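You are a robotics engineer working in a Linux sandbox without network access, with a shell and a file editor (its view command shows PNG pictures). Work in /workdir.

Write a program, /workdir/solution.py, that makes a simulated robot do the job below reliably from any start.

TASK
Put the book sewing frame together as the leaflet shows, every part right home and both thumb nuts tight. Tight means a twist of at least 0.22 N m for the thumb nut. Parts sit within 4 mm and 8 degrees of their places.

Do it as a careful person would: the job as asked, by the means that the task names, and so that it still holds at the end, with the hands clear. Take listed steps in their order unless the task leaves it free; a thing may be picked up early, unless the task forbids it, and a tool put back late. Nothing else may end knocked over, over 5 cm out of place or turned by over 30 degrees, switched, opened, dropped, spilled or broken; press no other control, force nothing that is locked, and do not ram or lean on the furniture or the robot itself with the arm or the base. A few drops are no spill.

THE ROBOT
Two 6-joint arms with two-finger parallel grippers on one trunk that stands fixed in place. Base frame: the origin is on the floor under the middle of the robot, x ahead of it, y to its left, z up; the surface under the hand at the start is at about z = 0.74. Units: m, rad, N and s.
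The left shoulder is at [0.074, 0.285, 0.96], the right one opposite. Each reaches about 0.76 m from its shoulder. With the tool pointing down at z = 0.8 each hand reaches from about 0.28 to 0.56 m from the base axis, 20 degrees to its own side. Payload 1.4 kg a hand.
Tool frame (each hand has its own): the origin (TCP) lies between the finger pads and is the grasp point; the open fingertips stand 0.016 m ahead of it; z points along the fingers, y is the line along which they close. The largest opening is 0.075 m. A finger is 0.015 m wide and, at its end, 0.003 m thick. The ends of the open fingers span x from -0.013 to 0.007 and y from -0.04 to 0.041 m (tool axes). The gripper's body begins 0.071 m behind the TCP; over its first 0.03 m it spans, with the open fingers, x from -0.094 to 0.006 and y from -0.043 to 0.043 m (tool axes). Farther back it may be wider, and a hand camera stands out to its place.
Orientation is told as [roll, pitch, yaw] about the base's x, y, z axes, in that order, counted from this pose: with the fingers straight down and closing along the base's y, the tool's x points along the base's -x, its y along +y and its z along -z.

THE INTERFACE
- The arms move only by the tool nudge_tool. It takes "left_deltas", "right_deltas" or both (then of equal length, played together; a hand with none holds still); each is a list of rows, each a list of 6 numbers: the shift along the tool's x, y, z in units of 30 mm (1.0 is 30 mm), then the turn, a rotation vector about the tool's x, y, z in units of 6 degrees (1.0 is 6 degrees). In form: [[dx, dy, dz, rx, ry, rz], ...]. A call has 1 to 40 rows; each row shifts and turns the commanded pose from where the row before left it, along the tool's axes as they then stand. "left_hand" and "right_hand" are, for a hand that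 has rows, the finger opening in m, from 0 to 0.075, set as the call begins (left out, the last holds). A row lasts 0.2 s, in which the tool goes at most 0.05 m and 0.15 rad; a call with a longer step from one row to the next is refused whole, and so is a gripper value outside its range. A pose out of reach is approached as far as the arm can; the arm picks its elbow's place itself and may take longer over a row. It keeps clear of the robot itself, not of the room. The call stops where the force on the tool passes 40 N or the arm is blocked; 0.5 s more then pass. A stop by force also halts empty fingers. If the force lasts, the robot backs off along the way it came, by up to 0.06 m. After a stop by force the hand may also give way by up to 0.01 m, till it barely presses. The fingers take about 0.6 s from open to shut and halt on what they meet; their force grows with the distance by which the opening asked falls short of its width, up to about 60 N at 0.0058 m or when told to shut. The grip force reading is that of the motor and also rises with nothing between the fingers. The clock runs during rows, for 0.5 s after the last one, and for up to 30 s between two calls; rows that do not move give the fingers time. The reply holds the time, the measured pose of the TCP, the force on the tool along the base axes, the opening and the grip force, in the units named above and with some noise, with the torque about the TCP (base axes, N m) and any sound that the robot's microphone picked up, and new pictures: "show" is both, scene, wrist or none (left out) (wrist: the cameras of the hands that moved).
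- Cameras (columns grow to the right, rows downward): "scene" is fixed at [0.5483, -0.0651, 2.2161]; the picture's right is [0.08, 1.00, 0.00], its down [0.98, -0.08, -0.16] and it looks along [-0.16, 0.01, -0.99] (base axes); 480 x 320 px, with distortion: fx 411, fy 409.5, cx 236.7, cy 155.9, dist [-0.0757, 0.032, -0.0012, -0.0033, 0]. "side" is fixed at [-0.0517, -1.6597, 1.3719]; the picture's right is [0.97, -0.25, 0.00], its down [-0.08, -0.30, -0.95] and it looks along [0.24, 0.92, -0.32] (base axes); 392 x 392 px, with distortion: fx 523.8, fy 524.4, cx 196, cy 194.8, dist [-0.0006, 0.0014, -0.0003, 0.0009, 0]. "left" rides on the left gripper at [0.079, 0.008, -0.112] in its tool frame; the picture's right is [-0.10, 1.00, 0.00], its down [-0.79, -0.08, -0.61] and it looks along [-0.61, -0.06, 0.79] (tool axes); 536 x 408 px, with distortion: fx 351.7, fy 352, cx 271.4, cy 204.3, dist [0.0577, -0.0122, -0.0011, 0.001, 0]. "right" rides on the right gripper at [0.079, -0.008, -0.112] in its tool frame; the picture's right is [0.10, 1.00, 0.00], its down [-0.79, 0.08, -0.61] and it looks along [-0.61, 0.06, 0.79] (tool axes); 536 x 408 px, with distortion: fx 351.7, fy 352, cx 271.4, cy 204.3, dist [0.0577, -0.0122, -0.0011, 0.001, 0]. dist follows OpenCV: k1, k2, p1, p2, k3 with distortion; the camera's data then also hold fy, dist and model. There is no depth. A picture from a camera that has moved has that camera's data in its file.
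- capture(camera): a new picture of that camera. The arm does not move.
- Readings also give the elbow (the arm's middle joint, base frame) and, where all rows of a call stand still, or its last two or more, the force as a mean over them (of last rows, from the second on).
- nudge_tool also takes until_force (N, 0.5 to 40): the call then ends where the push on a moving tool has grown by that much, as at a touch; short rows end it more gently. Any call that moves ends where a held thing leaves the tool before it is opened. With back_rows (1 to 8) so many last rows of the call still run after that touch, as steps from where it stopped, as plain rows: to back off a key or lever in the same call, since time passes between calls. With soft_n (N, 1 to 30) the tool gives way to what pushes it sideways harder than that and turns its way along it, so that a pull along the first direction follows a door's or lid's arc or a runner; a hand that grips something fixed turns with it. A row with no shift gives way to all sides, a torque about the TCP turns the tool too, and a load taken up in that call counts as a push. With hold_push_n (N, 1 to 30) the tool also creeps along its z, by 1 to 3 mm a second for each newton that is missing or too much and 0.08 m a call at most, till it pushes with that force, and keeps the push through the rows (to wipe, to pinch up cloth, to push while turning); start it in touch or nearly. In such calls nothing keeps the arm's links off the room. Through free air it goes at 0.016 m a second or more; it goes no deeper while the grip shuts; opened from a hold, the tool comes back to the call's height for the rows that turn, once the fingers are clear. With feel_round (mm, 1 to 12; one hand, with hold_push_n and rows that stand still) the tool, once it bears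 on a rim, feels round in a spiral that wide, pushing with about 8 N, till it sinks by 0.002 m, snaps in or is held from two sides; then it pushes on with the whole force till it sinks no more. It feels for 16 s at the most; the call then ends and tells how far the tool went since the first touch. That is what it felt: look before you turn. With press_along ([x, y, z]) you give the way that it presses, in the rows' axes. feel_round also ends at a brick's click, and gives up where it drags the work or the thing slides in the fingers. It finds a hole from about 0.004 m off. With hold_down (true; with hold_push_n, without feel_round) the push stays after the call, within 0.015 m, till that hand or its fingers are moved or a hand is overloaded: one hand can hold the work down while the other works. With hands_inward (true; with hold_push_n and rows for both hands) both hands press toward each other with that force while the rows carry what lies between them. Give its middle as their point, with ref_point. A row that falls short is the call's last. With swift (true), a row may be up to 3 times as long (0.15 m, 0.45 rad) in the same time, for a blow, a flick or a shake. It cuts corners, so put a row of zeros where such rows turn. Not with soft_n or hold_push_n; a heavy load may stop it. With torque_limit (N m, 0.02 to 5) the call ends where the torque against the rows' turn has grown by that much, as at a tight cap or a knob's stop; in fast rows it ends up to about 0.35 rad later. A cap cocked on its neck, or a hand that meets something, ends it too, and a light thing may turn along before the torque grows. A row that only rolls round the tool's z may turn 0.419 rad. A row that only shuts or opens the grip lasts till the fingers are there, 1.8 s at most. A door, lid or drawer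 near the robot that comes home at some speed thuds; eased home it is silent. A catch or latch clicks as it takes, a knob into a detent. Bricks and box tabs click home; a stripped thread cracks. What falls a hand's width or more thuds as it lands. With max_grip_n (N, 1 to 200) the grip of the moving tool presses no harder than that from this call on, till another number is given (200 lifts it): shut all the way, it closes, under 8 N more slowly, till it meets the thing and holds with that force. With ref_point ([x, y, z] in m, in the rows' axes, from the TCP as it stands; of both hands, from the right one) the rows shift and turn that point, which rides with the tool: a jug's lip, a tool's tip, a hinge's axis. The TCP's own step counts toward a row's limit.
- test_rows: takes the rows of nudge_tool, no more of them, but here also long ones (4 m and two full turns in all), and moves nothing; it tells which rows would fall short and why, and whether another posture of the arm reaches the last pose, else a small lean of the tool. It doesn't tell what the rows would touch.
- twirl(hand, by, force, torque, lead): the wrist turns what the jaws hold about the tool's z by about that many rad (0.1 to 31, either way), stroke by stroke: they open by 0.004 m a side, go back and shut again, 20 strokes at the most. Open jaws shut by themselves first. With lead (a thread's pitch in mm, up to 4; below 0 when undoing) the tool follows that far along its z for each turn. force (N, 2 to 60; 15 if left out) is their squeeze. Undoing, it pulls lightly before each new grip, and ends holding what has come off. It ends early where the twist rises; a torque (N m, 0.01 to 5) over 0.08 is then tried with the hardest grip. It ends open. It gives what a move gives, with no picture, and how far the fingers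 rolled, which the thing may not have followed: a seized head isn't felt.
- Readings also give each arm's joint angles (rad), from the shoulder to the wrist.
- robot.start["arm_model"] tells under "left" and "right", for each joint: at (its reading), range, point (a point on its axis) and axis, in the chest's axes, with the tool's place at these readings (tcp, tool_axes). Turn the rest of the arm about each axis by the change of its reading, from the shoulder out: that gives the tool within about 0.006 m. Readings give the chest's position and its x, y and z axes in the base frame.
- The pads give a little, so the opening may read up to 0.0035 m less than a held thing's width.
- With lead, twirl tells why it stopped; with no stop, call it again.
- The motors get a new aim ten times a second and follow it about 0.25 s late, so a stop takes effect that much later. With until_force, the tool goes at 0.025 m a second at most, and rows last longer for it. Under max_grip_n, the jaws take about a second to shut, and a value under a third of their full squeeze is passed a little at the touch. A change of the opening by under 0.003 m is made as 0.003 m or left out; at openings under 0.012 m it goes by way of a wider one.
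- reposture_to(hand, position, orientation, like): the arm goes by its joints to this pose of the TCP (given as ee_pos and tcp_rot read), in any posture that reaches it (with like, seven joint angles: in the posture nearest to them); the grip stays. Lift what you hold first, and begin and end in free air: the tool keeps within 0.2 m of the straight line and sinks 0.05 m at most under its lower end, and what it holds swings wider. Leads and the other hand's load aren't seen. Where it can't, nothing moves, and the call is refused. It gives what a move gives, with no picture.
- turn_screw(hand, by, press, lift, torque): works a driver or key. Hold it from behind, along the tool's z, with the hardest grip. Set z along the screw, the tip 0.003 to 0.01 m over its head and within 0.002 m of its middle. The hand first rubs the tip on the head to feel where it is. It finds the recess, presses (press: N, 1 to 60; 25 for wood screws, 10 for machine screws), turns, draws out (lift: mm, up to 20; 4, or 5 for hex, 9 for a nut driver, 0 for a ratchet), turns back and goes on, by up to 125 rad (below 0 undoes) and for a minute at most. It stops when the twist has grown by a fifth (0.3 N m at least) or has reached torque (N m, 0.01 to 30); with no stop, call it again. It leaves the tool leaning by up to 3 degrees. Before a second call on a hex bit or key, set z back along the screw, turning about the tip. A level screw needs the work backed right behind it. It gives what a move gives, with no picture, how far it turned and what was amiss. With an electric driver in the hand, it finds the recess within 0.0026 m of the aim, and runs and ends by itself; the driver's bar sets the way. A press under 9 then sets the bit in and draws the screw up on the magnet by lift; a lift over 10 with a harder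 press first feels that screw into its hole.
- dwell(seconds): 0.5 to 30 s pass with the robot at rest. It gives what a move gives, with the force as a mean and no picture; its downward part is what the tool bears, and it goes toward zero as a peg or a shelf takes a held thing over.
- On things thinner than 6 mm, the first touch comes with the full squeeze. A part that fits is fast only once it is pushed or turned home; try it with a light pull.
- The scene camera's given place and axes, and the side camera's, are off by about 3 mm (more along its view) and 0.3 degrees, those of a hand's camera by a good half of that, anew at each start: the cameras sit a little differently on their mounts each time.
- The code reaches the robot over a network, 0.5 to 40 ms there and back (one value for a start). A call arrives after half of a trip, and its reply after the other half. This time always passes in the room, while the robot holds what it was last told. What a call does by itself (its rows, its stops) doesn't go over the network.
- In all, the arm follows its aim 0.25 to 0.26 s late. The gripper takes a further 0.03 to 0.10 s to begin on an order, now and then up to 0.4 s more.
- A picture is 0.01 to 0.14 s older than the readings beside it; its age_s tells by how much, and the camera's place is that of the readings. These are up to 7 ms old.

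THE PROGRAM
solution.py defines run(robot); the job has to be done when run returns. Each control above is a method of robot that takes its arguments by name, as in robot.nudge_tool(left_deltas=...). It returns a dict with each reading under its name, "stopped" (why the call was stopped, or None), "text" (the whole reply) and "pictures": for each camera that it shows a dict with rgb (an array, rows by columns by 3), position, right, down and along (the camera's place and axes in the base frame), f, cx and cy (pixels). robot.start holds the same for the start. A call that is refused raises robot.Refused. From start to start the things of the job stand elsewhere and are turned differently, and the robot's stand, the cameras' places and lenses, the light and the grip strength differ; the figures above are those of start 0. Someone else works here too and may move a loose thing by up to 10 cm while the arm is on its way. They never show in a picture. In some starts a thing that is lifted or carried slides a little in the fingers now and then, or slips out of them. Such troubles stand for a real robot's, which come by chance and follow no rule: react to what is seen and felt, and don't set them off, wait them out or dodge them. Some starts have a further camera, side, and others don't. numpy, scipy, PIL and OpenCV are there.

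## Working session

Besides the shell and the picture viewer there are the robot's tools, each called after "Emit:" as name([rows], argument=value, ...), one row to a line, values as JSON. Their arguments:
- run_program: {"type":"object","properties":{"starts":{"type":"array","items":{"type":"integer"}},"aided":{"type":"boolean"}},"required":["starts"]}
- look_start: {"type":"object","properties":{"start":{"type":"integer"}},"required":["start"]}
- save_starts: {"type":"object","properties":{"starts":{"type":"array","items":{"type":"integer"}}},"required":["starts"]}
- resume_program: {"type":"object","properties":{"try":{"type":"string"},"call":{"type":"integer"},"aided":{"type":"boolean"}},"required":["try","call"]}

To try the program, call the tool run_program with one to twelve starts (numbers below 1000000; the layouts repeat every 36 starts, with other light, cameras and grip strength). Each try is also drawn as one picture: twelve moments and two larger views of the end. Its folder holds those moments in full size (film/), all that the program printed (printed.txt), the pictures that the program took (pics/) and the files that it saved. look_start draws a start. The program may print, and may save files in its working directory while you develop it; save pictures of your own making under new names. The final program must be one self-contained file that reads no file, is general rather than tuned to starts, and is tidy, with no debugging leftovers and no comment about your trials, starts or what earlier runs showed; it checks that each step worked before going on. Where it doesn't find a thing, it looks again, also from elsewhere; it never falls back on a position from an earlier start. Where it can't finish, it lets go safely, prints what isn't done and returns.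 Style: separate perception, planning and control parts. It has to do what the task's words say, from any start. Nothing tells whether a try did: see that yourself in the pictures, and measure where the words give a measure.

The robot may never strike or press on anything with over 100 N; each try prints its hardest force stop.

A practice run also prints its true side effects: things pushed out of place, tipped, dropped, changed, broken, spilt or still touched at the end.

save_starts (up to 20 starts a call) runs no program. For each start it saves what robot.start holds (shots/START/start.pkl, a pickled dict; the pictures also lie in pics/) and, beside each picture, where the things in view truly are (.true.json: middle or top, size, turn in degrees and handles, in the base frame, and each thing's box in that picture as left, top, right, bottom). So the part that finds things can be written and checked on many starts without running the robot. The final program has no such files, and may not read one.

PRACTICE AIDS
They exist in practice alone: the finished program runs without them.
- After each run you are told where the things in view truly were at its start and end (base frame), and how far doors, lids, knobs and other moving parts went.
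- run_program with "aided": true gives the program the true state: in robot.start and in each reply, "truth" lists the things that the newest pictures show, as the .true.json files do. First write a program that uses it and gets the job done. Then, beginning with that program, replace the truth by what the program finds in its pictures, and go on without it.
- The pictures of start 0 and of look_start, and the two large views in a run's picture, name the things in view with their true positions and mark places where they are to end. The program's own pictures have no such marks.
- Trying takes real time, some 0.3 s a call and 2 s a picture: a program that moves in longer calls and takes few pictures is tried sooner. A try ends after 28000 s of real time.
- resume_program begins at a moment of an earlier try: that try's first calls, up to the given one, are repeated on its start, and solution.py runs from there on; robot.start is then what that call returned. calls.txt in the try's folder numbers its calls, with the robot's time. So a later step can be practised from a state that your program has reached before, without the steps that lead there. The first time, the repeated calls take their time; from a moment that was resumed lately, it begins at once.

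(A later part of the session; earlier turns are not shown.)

```bash
cd /workdir && wc -l src/* dev/* && cat dev/build.sh
```

```text
    156 src/a_basics.py
    163 src/b_shapes.py
    160 src/c_parts.py
    151 src/d_vision.py
    159 src/e_world.py
    110 src/f_eyes.py
    306 src/g_bench.py
    246 src/h_plan.py
    145 src/i_plan.py
    186 src/k_arm.py
     45 src/l_fitting.py
    290 src/m_hands.py
    245 src/p_job.py
      5 dev/build.sh
    756 dev/c1.pkl
     26 dev/c1.py
     32 dev/c2.py
    122 dev/dbg.py
      9 dev/e1.py
     18 dev/e10r.py
     17 dev/e11r.py
     19 dev/e12r.py
     28 dev/e13r.py
     22 dev/e14r.py
     17 dev/e15.py
     15 dev/e2.py
     23 dev/e3.py
     28 dev/e4.py
     14 dev/e5.py
     14 dev/e6.py
     70 dev/e7.py
     11 dev/e7r.py
     34 dev/e8r.py
     25 dev/e9r.py
      4 dev/ed.py
     30 dev/g1.py
  13817 dev/g2.pkl
     34 dev/g2.py
     16 dev/g3.py
     43 dev/g4.py
     50 dev/g5.py
     15 dev/lay.py
     72 dev/lib0.py
      3 dev/mall.sh
     82 dev/mock.py
     15 dev/mont.py
     15 dev/p6.py
      7 dev/t1.py
     14 dev/t2.py
     29 dev/t3.py
     19 dev/t4.py
      9 dev/t5.py
     18 dev/t6.py
     21 dev/t7.py
     15 dev/t8.py
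     16 dev/t9.py
     56 dev/vis0.py
  18067 total
#!/bin/bash
# build.sh "debug args" -> debug build ; build.sh final -> plain
cd /workdir
if [ "$1" = final ]; then cat src/[a-p]_*.py > solution.py; else (cat src/[a-p]_*.py dev/dbg.py; echo "def run(robot): debug(robot, $1)") > solution.py; fi
python -c "import ast;ast.parse(open('/workdir/solution.py').read())"
```

```bash
cd /workdir && cat src/a_basics.py src/b_shapes.py
```

```text
"""Puts the book sewing frame together: anchors, uprights, collars, crossbar, thumb nuts, hangers.

Units are m, rad and N. A pose is a 4 x 4 matrix, and a twist is a shift followed by a rotation vector. Most of the
geometry also takes arrays of poses or postures.
"""
import contextlib
import functools
import itertools
import math
from collections import namedtuple

import cv2
import numpy as np
from scipy.ndimage import gaussian_filter1d, minimum_filter1d
from scipy.spatial.transform import Rotation

# ======================================================================================================
# Geometry
# ======================================================================================================

MM = 0.001
DEG = math.pi / 180
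X, Y, Z = np.eye(3)
SIDES = {"left": 1, "right": -1}


class Setback(Exception):
    """A step did not work out."""


class Awkward(Setback):
    """A part has to be laid down and taken anew."""


class Missing(Setback):
    """A thing does not show where it should be."""

    def __init__(self, thing):
        super().__init__(f"the {thing.name} is not where it was")
        self.thing = thing


def norm(v):
    return np.linalg.norm(v, axis=-1)


def unit(v):
    v = np.asarray(v, float)
    return v / np.maximum(norm(v), 1e-12)[..., None]


def rot_about(axis, angle):
    a, b = (axis + 1) % 3, (axis + 2) % 3
    out = np.zeros(np.shape(angle) + (3, 3))
    out[..., axis, axis] = 1
    out[..., a, a] = out[..., b, b] = np.cos(angle)
    out[..., a, b], out[..., b, a] = -np.sin(angle), np.sin(angle)
    return out


rot_x, rot_y, rot_z = (functools.partial(rot_about, axis) for axis in range(3))


def rot(vector):
    return cv2.Rodrigues(np.array(vector, float))[0]


def rot_vector(matrix):
    skew = np.array([matrix[2, 1] - matrix[1, 2], matrix[0, 2] - matrix[2, 0], matrix[1, 0] - matrix[0, 1]]) / 2
    sine, cosine = math.sqrt(skew @ skew), (matrix[0, 0] + matrix[1, 1] + matrix[2, 2] - 1) / 2
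    if cosine < -0.99:
        return Rotation.from_matrix(matrix[:3, :3]).as_rotvec()
    return skew if sine < 1e-9 else skew * math.atan2(sine, cosine) / sine


def pose(place=(0, 0, 0), axes=np.eye(3)):
    out = np.zeros(max(np.shape(place)[:-1], np.shape(axes)[:-2], key=len) + (4, 4))
    out[..., :3, :3], out[..., :3, 3], out[..., 3, 3] = axes, place, 1
    return out


def inverse(t):
    axes = t[..., :3, :3].swapaxes(-1, -2)
    return pose(-(axes @ t[..., :3, 3:])[..., 0], axes)


def apply(t, points):
    return np.asarray(points) @ t[..., :3, :3].swapaxes(-1, -2) + (t[..., :3, 3] if np.ndim(points) == 1 else t[..., None, :3, 3])


def from_twist(twist):
    return pose(twist[:3], rot(twist[3:6]))


def twist_between(a, b):
    """The twist, in the axes of a, that takes pose a to pose b."""
    step = inverse(a) @ b
    return np.concatenate([step[:3, 3], rot_vector(step)])


def heading(t):
    return math.atan2(t[1, 0], t[0, 0])


def turned_about(point, axes):
    return pose(point - axes @ point, axes)


# ------------------------------------------------------------------------------------------------------
# The arms. Joints: base yaw, shoulder, elbow, wrist pitch, wrist yaw, roll.
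# ------------------------------------------------------------------------------------------------------

LINKS = np.array([[0.02, 0, 0], [0, 0, 0.264], [-0.06, 0, 0.245], [0, 0, 0.074], [0, 0, 0], [0.044, 0, 0.1663]])
JOINT_AXES = (2, 1, 1, 1, 0, 2)
FINGERS_DOWN = np.diag([-1.0, 1.0, -1.0])


class Kinematics:
    def __init__(self, base):
        self.base = np.asarray(base, float)

    def frames(self, q):
        """The places of the six joints and the TCP, and the axes of the link behind each joint."""
        places, axes, turn = [self.base], [], np.eye(3)
        for k, (axis, link) in enumerate(zip(JOINT_AXES, LINKS)):
            turn = turn @ rot_about(axis, q[..., k])
            axes.append(turn)
            places.append(places[-1] + turn @ link)
        return places, axes

    def tool(self, q):
        places, axes = self.frames(q)
        return pose(places[-1], axes[-1])

    def jacobian(self, q):
        places, axes = self.frames(q)
        lines = np.array([a[:, k] for a, k in zip(axes, JOINT_AXES)])
        return np.vstack([np.cross(lines, places[-1] - np.array(places[:-1])).T, lines.T])

    def joints(self, tool):
        """The joint angles for a tool pose, with NaN where the arm is too short."""
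        x, y, z = np.moveaxis(apply(tool, -LINKS[5]) - self.base, -1, 0)
        yaw = np.arctan2(y, x)
        m = rot_z(-yaw) @ tool[..., :3, :3]
        pitch = np.arctan2(m[..., 0, 2], m[..., 2, 2]) % (2 * math.pi)
        out = np.hypot(x, y) - LINKS[0, 0] - LINKS[3, 2] * np.sin(pitch)
        up = z - LINKS[3, 2] * np.cos(pitch)
        upper, fore = LINKS[1, 2], norm(LINKS[2])
        cosine = (out * out + up * up - upper * upper - fore * fore) / (2 * upper * fore)
        bend = np.arccos(np.where(abs(cosine) <= 1, cosine, np.nan))
        shoulder = np.arctan2(out, up) - np.arctan2(fore * np.sin(bend), upper + fore * cosine)
        elbow = bend + math.atan2(-LINKS[2, 0], LINKS[2, 2])
        return np.stack([yaw, shoulder, elbow, pitch - shoulder - elbow, np.arcsin(np.clip(-m[..., 1, 2], -1, 1)),
                         np.arctan2(m[..., 1, 0], m[..., 1, 1])], -1)


# ------------------------------------------------------------------------------------------------------
# Shapes: solids for clearance and occlusion, edges for matching against pictures
# ------------------------------------------------------------------------------------------------------

# For each kind of edge: how log(red, green, blue) falls when it is crossed from the inside out (ANY takes every
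# contrast), and how vague its place is.
WOOD, WALNUT, HOLE, BRASS, TEAL, RED, BLACK, GLEAM, ANY = range(9)
CONTRASTS = np.array([[1, -1, 0], [1, -1, 0], [0.33, 0.33, 0.33], [0.5, 0.5, -1], [-1, 0, 1], [1, -1, 0],
                      [0, -1, 0], [0, 0, 1], [0, 0, 0]], np.float32)
VAGUENESS = np.array([0.3, 0.3, 0.2, 0.3, 0.25, 0.25, 0.3, 0.9, 0.35]) * MM

Solid = namedtuple("Solid", "centre half round")
Edges = namedtuple("Edges", "points tangents outward kinds")


def spaced(length, step):
    count = max(1, round(length / step))
    return ((np.arange(count) + 0.5) / count - 0.5) * length * 0.9


class Shape:
    """Boxes and upright cylinders, given in mm. The patch is the part of the surface that has the main colour."""

    def __init__(self, kind, step):
        self.kind, self.step = kind, step * MM
        self.solids, self.holes = [], []
        self.corners = np.zeros((0, 15))
        self.rods = np.zeros((0, 5))
        self.surface = np.zeros((0, 3))
        self.patch = np.zeros((0, 3))

    def _edge(self, point, tangent, first, second, kind, bevel=0.0, crease=False):
        """One sample of the edge between two faces with the given normals."""
        row = np.concatenate([point - bevel * (first + second), tangent, first, second, [kind, bevel, crease]])
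        self.corners = np.vstack([self.corners, row])
        if kind != HOLE:
            self.surface = np.vstack([self.surface, point])
        if kind == self.kind:
            self.patch = np.vstack([self.patch, point])

    def box(self, centre, size, kind=None, bevel=0.0, creases=True):
        centre, half = np.array(centre) * MM, np.array(size) * MM / 2
        self.solids.append(Solid(centre, half, False))
        for along, a, b in ((X, Y, Z), (Y, Z, X), (Z, X, Y)):
            for sign_a, sign_b, t in itertools.product((1, -1), (1, -1), spaced(2 * half @ along, self.step)):
                first, second = sign_a * a, sign_b * b
                self._edge(centre + half * (first + second) + t * along, along, first, second,
                           self.kind if kind is None else kind, bevel * MM, creases)
        return self

    def cylinder(self, diameter, low, high, kind=None, bevel=0.0, ends=(-1, 1)):
        kind = self.kind if kind is None else kind
        radius, centre, half = diameter * MM / 2, Z * (low + high) * MM / 2, (high - low) * MM / 2
        self.solids.append(Solid(centre, np.array([radius, radius, half]), True))
        for end, out in itertools.product(ends, self._spokes(radius)):
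            self._edge(centre + radius * out + end * half * Z, np.cross(Z, out), out, end * Z, kind, bevel * MM)
        for t in spaced(2 * (half - bevel * MM), self.step):
            self.rods = np.vstack([self.rods, [*(centre + t * Z), radius, kind]])
            self.surface = np.vstack([self.surface, centre + t * Z + radius * np.array([X, -X, Y, -Y])])
        return self

    def gleam(self, width, low, high):
        """The bright streak along a steel rod."""
        for t in spaced((high - low) * MM, self.step):
            self.rods = np.vstack([self.rods, [0, 0, (low + high) * MM / 2 + t, width * MM / 2, GLEAM]])
        return self

    def knob(self, diameter, height, lobes, wave):
        """A cylinder with a wavy rim."""
        radius, half, count = diameter * MM / 2, height * MM / 2, 6 * lobes
        self.solids.append(Solid(half * Z, np.array([(1 - wave) * radius] * 2 + [half]), True))
        angles = 2 * math.pi * np.arange(count) / count
        rim = np.array([rot_z(a) @ X * radius * (1 + wave * math.cos(lobes * a)) for a in angles])
        sides = unit(np.roll(rim, -1, 0) - rim)
        for point, before, after in zip(rim, np.roll(sides, 1, 0), sides):
            along = unit(before + after)
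            for end in (-1, 1):
                self._edge(point + (1 + end) * half * Z, along, np.cross(along, Z), end * Z, self.kind, 0.8 * MM)
            for t in spaced(2 * half, self.step):
                self._edge(point + (half + t) * Z, Z, np.cross(before, Z), np.cross(after, Z), self.kind)
        return self

    def window(self, level, length, height, thickness, kind):
        """An opening through a plate that stands in the x-z plane."""
        for along, out, size, depth in ((X, Z, length, height), (Z, X, height, length)):
            for sign, face, t in itertools.product((1, -1), (Y, -Y), spaced(0.6 * size * MM, self.step)):
                point = t * along + (level * Z + sign * out * depth / 2 + face * thickness / 2) * MM
                self._edge(point, along, face, -sign * out, kind)
                self.corners[-1, 14] = -1
        return self

    def round_hole(self, centre, diameter, face=Z):
        radius, first = diameter * MM / 2, len(self.corners)
        for out in self._spokes(radius):
            self._edge(np.array(centre) * MM + radius * out, np.cross(Z, out), face, -out, HOLE)
        self.holes.append(self.corners[first:, :3])
        return self

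    def square_hole(self, centre, length, width, face=Z):
        across, first = np.cross(face, X), len(self.corners)
        for along, out, size, depth in ((X, across, length, width), (across, X, width, length)):
            for sign, t in itertools.product((1, -1), spaced(0.85 * size * MM, min(self.step, 3 * MM))):
                point = np.array(centre) * MM + t * along + sign * out * depth * MM / 2
                self._edge(point, along, face, -sign * out, HOLE)
        self.holes.append(self.corners[first:, :3])
        return self

    def middle(self):
        return (self.surface.min(0) + self.surface.max(0)) / 2

    def radius(self):
        return norm(self.surface - self.middle).max() + 0.01

    def _spokes(self, radius):
        count = max(12, round(2 * math.pi * radius / self.step))
        return [rot_z(2 * math.pi * k / count) @ X for k in range(count)]

    def edges(self, eye):
        """The edge samples that face an eye at this place."""
        c = self.corners
        core, tangent, first, second = c[:, 0:3], c[:, 3:6], c[:, 6:9], c[:, 9:12]
        kind, bevel, crease = c[:, 12].astype(int), c[:, 13:14], c[:, 14] > 0
        sight = unit(eye - core)
        a, b = (sight * first).sum(1), (sight * second).sum(1)
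        out = unit(np.cross(tangent, sight))
        out *= np.sign((out * (first + second)).sum(1))[:, None]
        rim = (kind == HOLE) & (a > 0.15)
        outline = (kind != HOLE) & (a * b < 0) & ((c[:, 14] >= 0) | (abs(a) > 0.55))
        inner = (kind != HOLE) & crease & (np.minimum(a, b) > 0.2)
        points = core + bevel * np.where(inner[:, None], unit(first + second), out)
        out[rim] = second[rim]
        keep = rim | outline | inner
        found = [(points[keep], tangent[keep], out[keep], np.where(inner, ANY, kind)[keep])]
        if len(self.rods):
            centre, radius = self.rods[:, :3], self.rods[:, 3:4]
            level = (eye - centre) * [1, 1, 0]
            near = np.minimum(radius / np.maximum(norm(level), 1e-6)[:, None], 1)
            centre = centre + 4.5 * MM * unit(eye - centre) / norm(unit(eye - centre)[:, :2]).clip(0.3)[:, None] * (self.rods[:, 4:] == GLEAM)
            for sign in (1, -1):
                out = near * unit(level) + sign * np.sqrt(1 - near ** 2) * np.cross(Z, unit(level))
                found.append((centre + radius * out, np.tile(Z, (len(out), 1)), out, self.rods[:, 4].astype(int)))
        return Edges(*(np.concatenate(column) for column in zip(*found)))

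    def hides(self, eye, points, grow):
        """Which of the points lie in or behind the shape, grown by a margin."""
        hidden = np.zeros(len(points), bool)
        sight = points - eye
        sight = np.where(abs(sight) < 1e-9, 1e-9, sight)
        for centre, half, is_round in self.solids:
            origin, half = eye - centre, half + grow
            a, b = (-half - origin) / sight, (half - origin) / sight
            enter, leave = np.minimum(a, b).max(1), np.maximum(a, b).min(1)
            if is_round:
                square = (sight[:, :2] ** 2).sum(1)
                middle = -(sight[:, :2] @ origin[:2]) / square
                chord = np.sqrt(np.maximum(middle ** 2 - (origin[:2] @ origin[:2] - half[0] ** 2) / square, 0))
                enter, leave = np.maximum(enter, middle - chord), np.minimum(leave, middle + chord)
            hidden |= np.maximum(enter, 0) < np.minimum(leave, 1)
        return hidden
```

```bash
cd /workdir && cat src/c_parts.py src/d_vision.py
```

```text
# ------------------------------------------------------------------------------------------------------
# The kit. Each part's frame lies at the middle of its lower end, z up as it sits in the finished frame.
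# ------------------------------------------------------------------------------------------------------

POSTS = (-132, 132)
TAPES = (-81, -27, 27, 81)
SLOT_LINE = -40


def bed_shape(holes=True):
    shape = Shape(WOOD, 6).box((0, 0, 13), (320, 150, 26))
    for x in POSTS + TAPES if holes else ():
        shape.square_hole((x, SLOT_LINE, 26), *((17, 17) if x in POSTS else (29.4, 5.2)))
    return shape


def stand_shape(outer=0):
    """A stand in one of its two mirrored forms, or without holes while that is not known."""
    shape = Shape(WALNUT, 5).box((0, 0, 14), (180, 125, 28))
    if outer:
        shape.square_hole((61.5 * outer, 37.5, 28), 17, 17)
        for x in (0, -60.5 * outer):
            shape.square_hole((x, 37.5, 28), 15.6, 5).square_hole((x, -37.5, 28), 29.4, 5.2)
    return shape


def anchor_shape():
    shape = Shape(BRASS, 2).box((0, 0, 17), (28, 4, 34), bevel=0.5, creases=False)
    return shape.window(21, 17, 10, 4, BRASS)


def upright_shape():
    shape = Shape(WOOD, 4).box((0, 0, 9), (16, 16, 18), kind=ANY)
    shape.cylinder(27, 18, 29).cylinder(21, 31, 113, ends=()).cylinder(27, 115, 128)
    return shape.cylinder(7.8, 128, 180, kind=BLACK, bevel=1, ends=(1,)).gleam(5.6, 130, 170)


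def collar_shape():
    shape = Shape(TEAL, 2.5).cylinder(30, 0, 20, bevel=1.2)
    return shape.round_hole((0, 0, 20), 8.7).round_hole((0, 0, 0), 8.7, -Z)


def crossbar_shape():
    shape = Shape(WOOD, 5).box((0, 0, 8), (304, 28, 16))
    for z, face in ((16, Z), (0, -Z)):
        for x in POSTS:
            shape.round_hole((x, 0, z), 9.6, face)
        for x in TAPES:
            shape.square_hole((x, 0, z), 15.2, 4.8, face)
    return shape


def nut_shape():
    return Shape(RED, 2.5).knob(36, 18, 8, 0.04).round_hole((0, 0, 18), 8.7).round_hole((0, 0, 0), 8.7, -Z)


def hanger_shape():
    shape = Shape(BLACK, 2).box((0, 0, 21), (14, 3.5, 42), kind=ANY, bevel=0.3, creases=False)
    return shape.window(8.7, 9, 8.5, 3.5, ANY).cylinder(20, 42, 56, bevel=2)


def symmetries(count, height=None):
    """Turns about z, and the same upside down for a part of the given height whose ends are alike."""
    turns = pose(axes=rot_z(2 * math.pi * np.arange(count) / count))
    return turns if height is None else np.concatenate([turns, turns @ pose(height * MM * Z, rot_x(math.pi))])


# A grip closes along one of its lines on one of its holds, where the pads can bear on a stretch of the part's z axis.
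# turns: how often a thing looks the same in a full turn. rests: the tilts about x (and spins about z), in degrees, at
# which it lies still. A part is fitted with its first grip; the others only serve to get it out of an awkward place.
Grip = namedtuple("Grip", "lines width opening holds stretch")
Kind = namedtuple("Kind", "count shape turns symmetries rests grips")
STANDING, LYING = (0, 0), (90, 0)
ALL_ROUND = rot_z(np.arange(12) * 15 * DEG) @ X
ASKEW = unit(list(itertools.product([1], (-0.2, 0.2), (-0.9, -0.5, 0.5, 0.9))))
KINDS = {
    "bed": Kind(1, bed_shape(holes=False), 2, symmetries(2), [STANDING], []),
    "stand": Kind(2, stand_shape(), 2, symmetries(2), [STANDING], []),
    "crossbar": Kind(1, crossbar_shape(), 2, symmetries(2, 16), [STANDING],
                     [Grip([Y], 0.028, 0.042, [(x, 0, 8) for x in (0, -20, 20, -40, 40)], (0, 16))]),
    "upright": Kind(2, upright_shape(), 4, symmetries(4), [LYING, (90, 30), (90, 60), STANDING],
                    [Grip(ALL_ROUND, 0.027, 0.041, [(0, 0, 121)], (115, 128))]),
    "collar": Kind(2, collar_shape(), 16, symmetries(16, 20), [STANDING, LYING],
                   [Grip(ALL_ROUND, 0.03, 0.044, [(0, 0, 10)], (0, 20))]),
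    "nut": Kind(2, nut_shape(), 8, symmetries(16, 18), [STANDING, LYING], [Grip(ALL_ROUND, 0.036, 0.05, [(0, 0, 9)], (0, 18))]),
    "anchor": Kind(4, anchor_shape(), 2, symmetries(2), [LYING, STANDING],
                   [Grip([X], 0.028, 0.037, [(0, 0, 28), (0, 0, 19)], (0, 34)), Grip([Z], 0.034, 0.046, [(0, 0, 17)], None)]),
    "hanger": Kind(4, hanger_shape(), 2, symmetries(2), [(79, 0), STANDING, (180, 0)],
                   [Grip(ALL_ROUND, 0.02, 0.032, [(0, 0, 50)], (42, 56)),
                    Grip(ASKEW, 0.022, 0.034, [(0, 0, 49)], None),
                    Grip(unit([Z + 0.1 * Y, Z - 0.1 * Y]), 0.056, 0.067, [(0, 0, 28)], None)]),
}

# A seat's place along the slot line and above the bed's underside, how far the part slides to get there, and the
# kind of thing that takes it. The steps stand in the leaflet's order.
Seat = namedtuple("Seat", "kind x level depth base")
STEPS = [[Seat("anchor", x, 14, 12, "bed") for x in (27, 81, -27, -81)],
         [Seat("upright", x, 8, 18, "bed") for x in POSTS],
         [Seat("collar", x, 136, 52, "upright") for x in POSTS[::-1]],
         [Seat("crossbar", 0, 156, 32, "bed")],
         [Seat("nut", x, 179, 9, "upright") for x in POSTS],
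         [Seat("hanger", x, 130, 42, "crossbar") for x in TAPES[::-1]]]
SEATS = [seat for step in STEPS for seat in step]

# A tight nut's height on its upright, the angle from the start of the thread to there, and the torque to tighten it
# with: the 0.22 N m of the task and a margin for how roughly the arm feels it.
NUT_TIGHT, NUT_TURNS, NUT_TORQUE = 0.164, 6 * 2 * math.pi, 0.30
NUT_GRIP = KINDS["nut"].grips[0]


def seat_on_bed(seat):
    return pose(np.array([seat.x, SLOT_LINE, seat.level]) * MM)


def stand_load(outer):
    """What a stand carries at the start, and where. Its two forms mirror each other."""
    places = (("collar", 61.5, -35.6, 28), ("upright", 61.5, 37.5, 10), ("anchor", 0, -37.5, 16),
              ("anchor", -60.5, -37.5, 16))
    return [(kind, pose(np.array([outer * x, y, z]) * MM)) for kind, x, y, z in places]


# One finger in tool axes, y counted outward from its pad: two convex pieces and the outline that the camera sees.
FINGER_END = np.array([[6.5, 0, 16], [6.5, 2.8, 16], [-7.5, 0, 14], [-7.5, 2.8, 14]]) * MM
FINGER_KNEE = np.array([[6.5, 0, -12], [6.5, 7.5, -12], [-29, 0, -12], [-29, 7.5, -12]]) * MM
FINGER_ROOT = np.array([[6.7, 0, -56], [6.7, 25, -56], [-72, 0, -56], [-72, 25, -56]]) * MM
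FINGER_OUTLINE = np.array([[[6.2, 2.65, 15.5], [6.3, 7.45, -11.9]], [[6.3, 7.45, -11.9], [6.6, 21.2, -45.8]],
                           [[5.0, 0.2, 16.05], [-7.5, -0.25, 13.85]], [[-7.5, -0.25, 13.85], [-45.2, 1.65, -30.7]],
                           [[5.7, 1.55, 15.75], [5.5, 1.3, 15.85]]]) * MM
WIDEST = 0.075


def hand_balls(opening):
    """Balls (x, y, z, radius) in tool axes that stand for a hand with its camera, in groups of 14."""
    rings = [FINGER_END + t * (FINGER_KNEE - FINGER_END) for t in (0, 0.2, 0.45, 0.7)]
    rings += [FINGER_KNEE + t * (FINGER_ROOT - FINGER_KNEE) for t in (0, 0.25, 0.5, 0.75, 1)]
    rings[-1] = rings[-1] - np.outer([0, 0, 1, 1], 0.016 * X)
    finger = np.vstack([np.linspace(ring[k], ring[k + 2], 7) for ring in rings for k in (0, 1)])
    radii = 0.1 * np.maximum(-finger[:, 2] - 0.012, 0)
    finger = np.column_stack([finger + np.outer(opening / 2 - radii * (finger[:, 1] > 0), Y), radii])
    body = [[x, y, -0.08, 0.021] for x in np.linspace(-0.08, -0.008, 4) for y in np.linspace(-0.024, 0.024, 7)]
    camera = [[x, 0, -0.124, 0.016] for x in np.linspace(-0.01, 0.07, 9)] + [[0.086, y, -0.121, 0.022] for y in (-0.008, 0.008)]
    motors = [[-0.044, 0, z, 0.04] for z in (-0.115, -0.145, -0.175)]
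    return np.vstack([finger, finger * [1, -1, 1, 1], body, camera, motors]).reshape(-1, 14, 4)


def arm_balls(kinematics, q):
    """14 balls in base axes that stand for an arm from its shoulder to its wrist."""
    places, axes = kinematics.frames(q)
    knee = places[2] + axes[2] @ [-0.06, 0, 0.03]
    centres = [places[1] + t * (places[2] - places[1]) for t in np.linspace(0.2, 1, 5)]
    centres += [knee + t * (places[3] - knee) for t in np.linspace(0, 1, 8)]
    centres = np.stack(centres + [places[4] + axes[3] @ [-0.06, 0, 0]], -2)
    return np.concatenate([centres, np.full(centres.shape[:-1] + (1,), 0.048)], -1)


def placed_balls(tool, balls):
    centres = apply(tool, balls.reshape(-1, 4)[:, :3]).reshape(tool.shape[:-2] + balls.shape[:-1] + (3,))
    return np.concatenate([centres, np.broadcast_to(balls[..., 3:], centres.shape[:-1] + (1,))], -1)


# ======================================================================================================
# Perception
# ======================================================================================================

Match = namedtuple("Match", "twist information share count score")


def sample(image, pixels):
    flat = np.ascontiguousarray(pixels.reshape(-1, pixels.shape[-2], 2), np.float32)
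    values = cv2.remap(image, flat, None, cv2.INTER_LINEAR, borderMode=cv2.BORDER_REPLICATE)
    return values.reshape(pixels.shape[:-1] + image.shape[2:])


class Picture:
    """One picture with its lens. Points are given in the camera's axes."""

    def __init__(self, camera, data):
        self.camera = camera
        self.rgb = np.asarray(data["rgb"], np.float32)
        self.size = np.array(self.rgb.shape[1::-1])
        self.focal = np.array([data["f"], data.get("fy", data["f"])], float)
        self.centre = np.array([data["cx"], data["cy"]], float)
        self.distortion = np.array(data.get("dist", np.zeros(5)), float)
        self.covered = np.zeros(self.rgb.shape[:2], np.uint8)
        self._logs = {}

    def logs(self, blur):
        if blur not in self._logs:
            self._logs[blur] = np.log(cv2.GaussianBlur(self.rgb, (0, 0), blur) + 6)
        return self._logs[blur]

    def project(self, points):
        depth = np.maximum(points[..., 2], 1e-3)
        x, y = points[..., 0] / depth, points[..., 1] / depth
        k1, k2, p1, p2, k3 = self.distortion
        r = np.minimum(x * x + y * y, 1.6)
        gain = 1 + r * (k1 + r * (k2 + r * k3)) + 2 * np.clip(p1 * y + p2 * x, -0.05, 0.05)
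        return np.stack([x * gain + p2 * r, y * gain + p1 * r], -1) * self.focal + self.centre

    def rays(self, pixels):
        lens = np.array([[self.focal[0], 0, self.centre[0]], [0, self.focal[1], self.centre[1]], [0, 0, 1]])
        flat = cv2.undistortPoints(np.array(pixels, float).reshape(-1, 1, 2), lens, self.distortion)[:, 0]
        return np.column_stack([flat, np.ones(len(flat))])

    def shows(self, points, border=3):
        """Which points fall inside the picture and are not behind the camera's own hand."""
        pixels = self.project(points)
        inside = (points[..., 2] > 0.03) & ((pixels > border) & (pixels < self.size - 1 - border)).all(-1)
        column, row = np.round(pixels[inside]).astype(int).T
        inside[inside] = self.covered[row, column] == 0
        return inside


class EdgeFit:
    """Finds the pose near a guess at which a shape's edges lie on those of a picture."""

    EDGE_NOISE = 0.3
    INDEPENDENT_SAMPLES = 25

    def __init__(self, picture, visible_edges, guess, covariance):
        self.picture, self.visible_edges, self.guess = picture, visible_edges, guess
        self.covariance = covariance + np.diag([1e-10] * 3 + [1e-8] * 3)
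        self.prior = np.linalg.inv(self.covariance)

    def promise(self):
        """A quick measure of how well the guess may turn out."""
        edges = self.visible_edges(self.guess)
        return self._starts(edges)[0][0] * len(edges.points) ** 0.5 if len(edges.points) else 0

    def best(self, least=14):
        edges = self.visible_edges(self.guess)
        if len(edges.points) < least:
            return None
        matches = [self._refine(twist, reach, least) for _, twist, reach in self._starts(edges)]
        return max(filter(None, matches), key=lambda match: match.score, default=None)

    def _drawn(self, edges, twist):
        """The pixels of the edges, their outward normals, and the pixels' change with the twist."""
        placed = self.guess @ from_twist(twist)
        step, points = 1e-5, edges.points
        moves = [edges.tangents, edges.outward, X, Y, Z] + [np.cross(axis, points) for axis in (X, Y, Z)]
        pixels = self.picture.project(apply(placed, np.array([points] + [points + step * m for m in moves])))
        change = (pixels[1:] - pixels[0]) / step
        normals = unit(change[0][:, ::-1] * [1, -1])
        normals *= np.where((normals * change[1]).sum(1) < 0, -1, 1)[:, None]
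        return pixels[0], normals, change[2:].transpose(1, 2, 0)

    def _contrast(self, kinds, pixels, normals, blur):
        """From -1 to 1, how much the picture looks like each edge at these pixels."""
        logs, reach = self.picture.logs(blur), normals * (0.7 + blur)
        fall = sample(logs, pixels - reach) - sample(logs, pixels + reach)
        return np.where(kinds == ANY, 0.7 * np.tanh(norm(fall) / 0.4), np.tanh((fall * CONTRASTS[kinds]).sum(-1) / 0.25))

    def _starts(self, edges):
        """A few distinct twists that look promising, drawn from the prior, each with a score and a search range."""
        pixels, normals, change = self._drawn(edges, np.zeros(6))
        root = np.linalg.cholesky(self.covariance)
        spread = math.sqrt(((change @ root) ** 2).sum((1, 2)).mean())
        if spread < 1.2:
            return [(self._contrast(edges.kinds, pixels[None], normals, 1).mean(), np.zeros(6), 3)]
        some = slice(None, None, len(pixels) // 160 + 1)
        pixels, normals, change, kinds = pixels[some], normals[some], change[some], edges.kinds[some]
        blur = 1 if spread < 5 else 2 if spread < 14 else 4
        draws = np.random.default_rng(0).normal(size=(int(min(4000, 150 * spread)), 6)) * 1.3
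        draws[0] = 0
        twists = draws @ root.T
        moved = pixels + np.tensordot(twists, change, (1, 2))
        scores = self._contrast(kinds, moved, normals, blur).mean(1) - 0.002 * (draws ** 2).sum(1)
        starts, floor = [], scores.max() - 0.4 * abs(scores.max())
        while len(starts) < 5 and scores.max() >= floor:
            k = scores.argmax()
            starts.append((scores[k], twists[k], 2 + 2 * blur))
            scores[norm(moved - moved[k]).mean(1) < 1 + 1.5 * blur] = -np.inf
        return starts

    def _offsets(self, kinds, pixels, normals, reach):
        """How far outward the picture's edge lies from each sample, and how sure that is."""
        steps = np.arange(-reach - 1.5, reach + 1.51, 0.5)
        line = pixels + steps[:, None, None] * normals
        along = normals[:, ::-1] * [1, -1]
        profile = sum(sample(self.picture.rgb, line + k * along) for k in (-1, 0, 1)) / 3
        slope = norm(gaussian_filter1d(profile, 1.4, axis=0, order=1, mode="nearest")) * 2
        peak = (slope >= np.roll(slope, 1, 0)) & (slope > np.roll(slope, -1, 0)) & (abs(steps) <= reach)[:, None]
        sure = np.clip(self._contrast(kinds, line, normals, 0.7) * 2 - 0.2, 0, 1) * np.clip(slope / 3 - 0.5, 0, 1)
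        appeal = peak * sure * np.sqrt(slope) * np.exp(-(steps[:, None] / reach) ** 2)
        k, n = appeal[1:-1].argmax(0) + 1, np.arange(len(pixels))
        before, at, after = slope[k - 1, n], slope[k, n], slope[k + 1, n]
        fine = np.clip(0.25 * (before - after) / np.minimum(before - 2 * at + after, -1e-6), -0.5, 0.5)
        return steps[k] + fine, (sure * peak)[k, n]

    def _refine(self, twist, reach, least):
        for turn, reach in enumerate([reach, reach, max(3, reach // 2), 3, 2.5, 2.5]):
            if turn % 2 == 0:
                edges = self.visible_edges(self.guess @ from_twist(twist))
                if len(edges.points) < least:
                    return None
            pixels, normals, change = self._drawn(edges, twist)
            rows = (change * normals[:, :, None]).sum(1)
            offsets, sure = self._offsets(edges.kinds, pixels, normals, reach)
            trust = min(1.0, self.INDEPENDENT_SAMPLES / max(sure.sum(), 1)) / self.EDGE_NOISE ** 2
            vague = np.hypot(1, VAGUENESS[edges.kinds] * norm(rows[:, :3]))
            for scale in (reach / 2, reach / 3, reach / 4):
                weights = trust * sure / (vague + (offsets / scale) ** 2 / vague) ** 2
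                information = rows.T @ (weights[:, None] * rows)
                step = np.linalg.solve(information + self.prior, rows.T @ (weights * offsets) - self.prior @ twist)
                twist, offsets = twist + step, offsets - rows @ step
        hits = (sure * np.exp(-(offsets / (0.85 * vague)) ** 4)).sum()
        score = hits - 0.3 * len(sure) - 0.3 * twist @ self.prior @ twist
        return Match(twist, information, hits / len(sure), len(sure), score)
```

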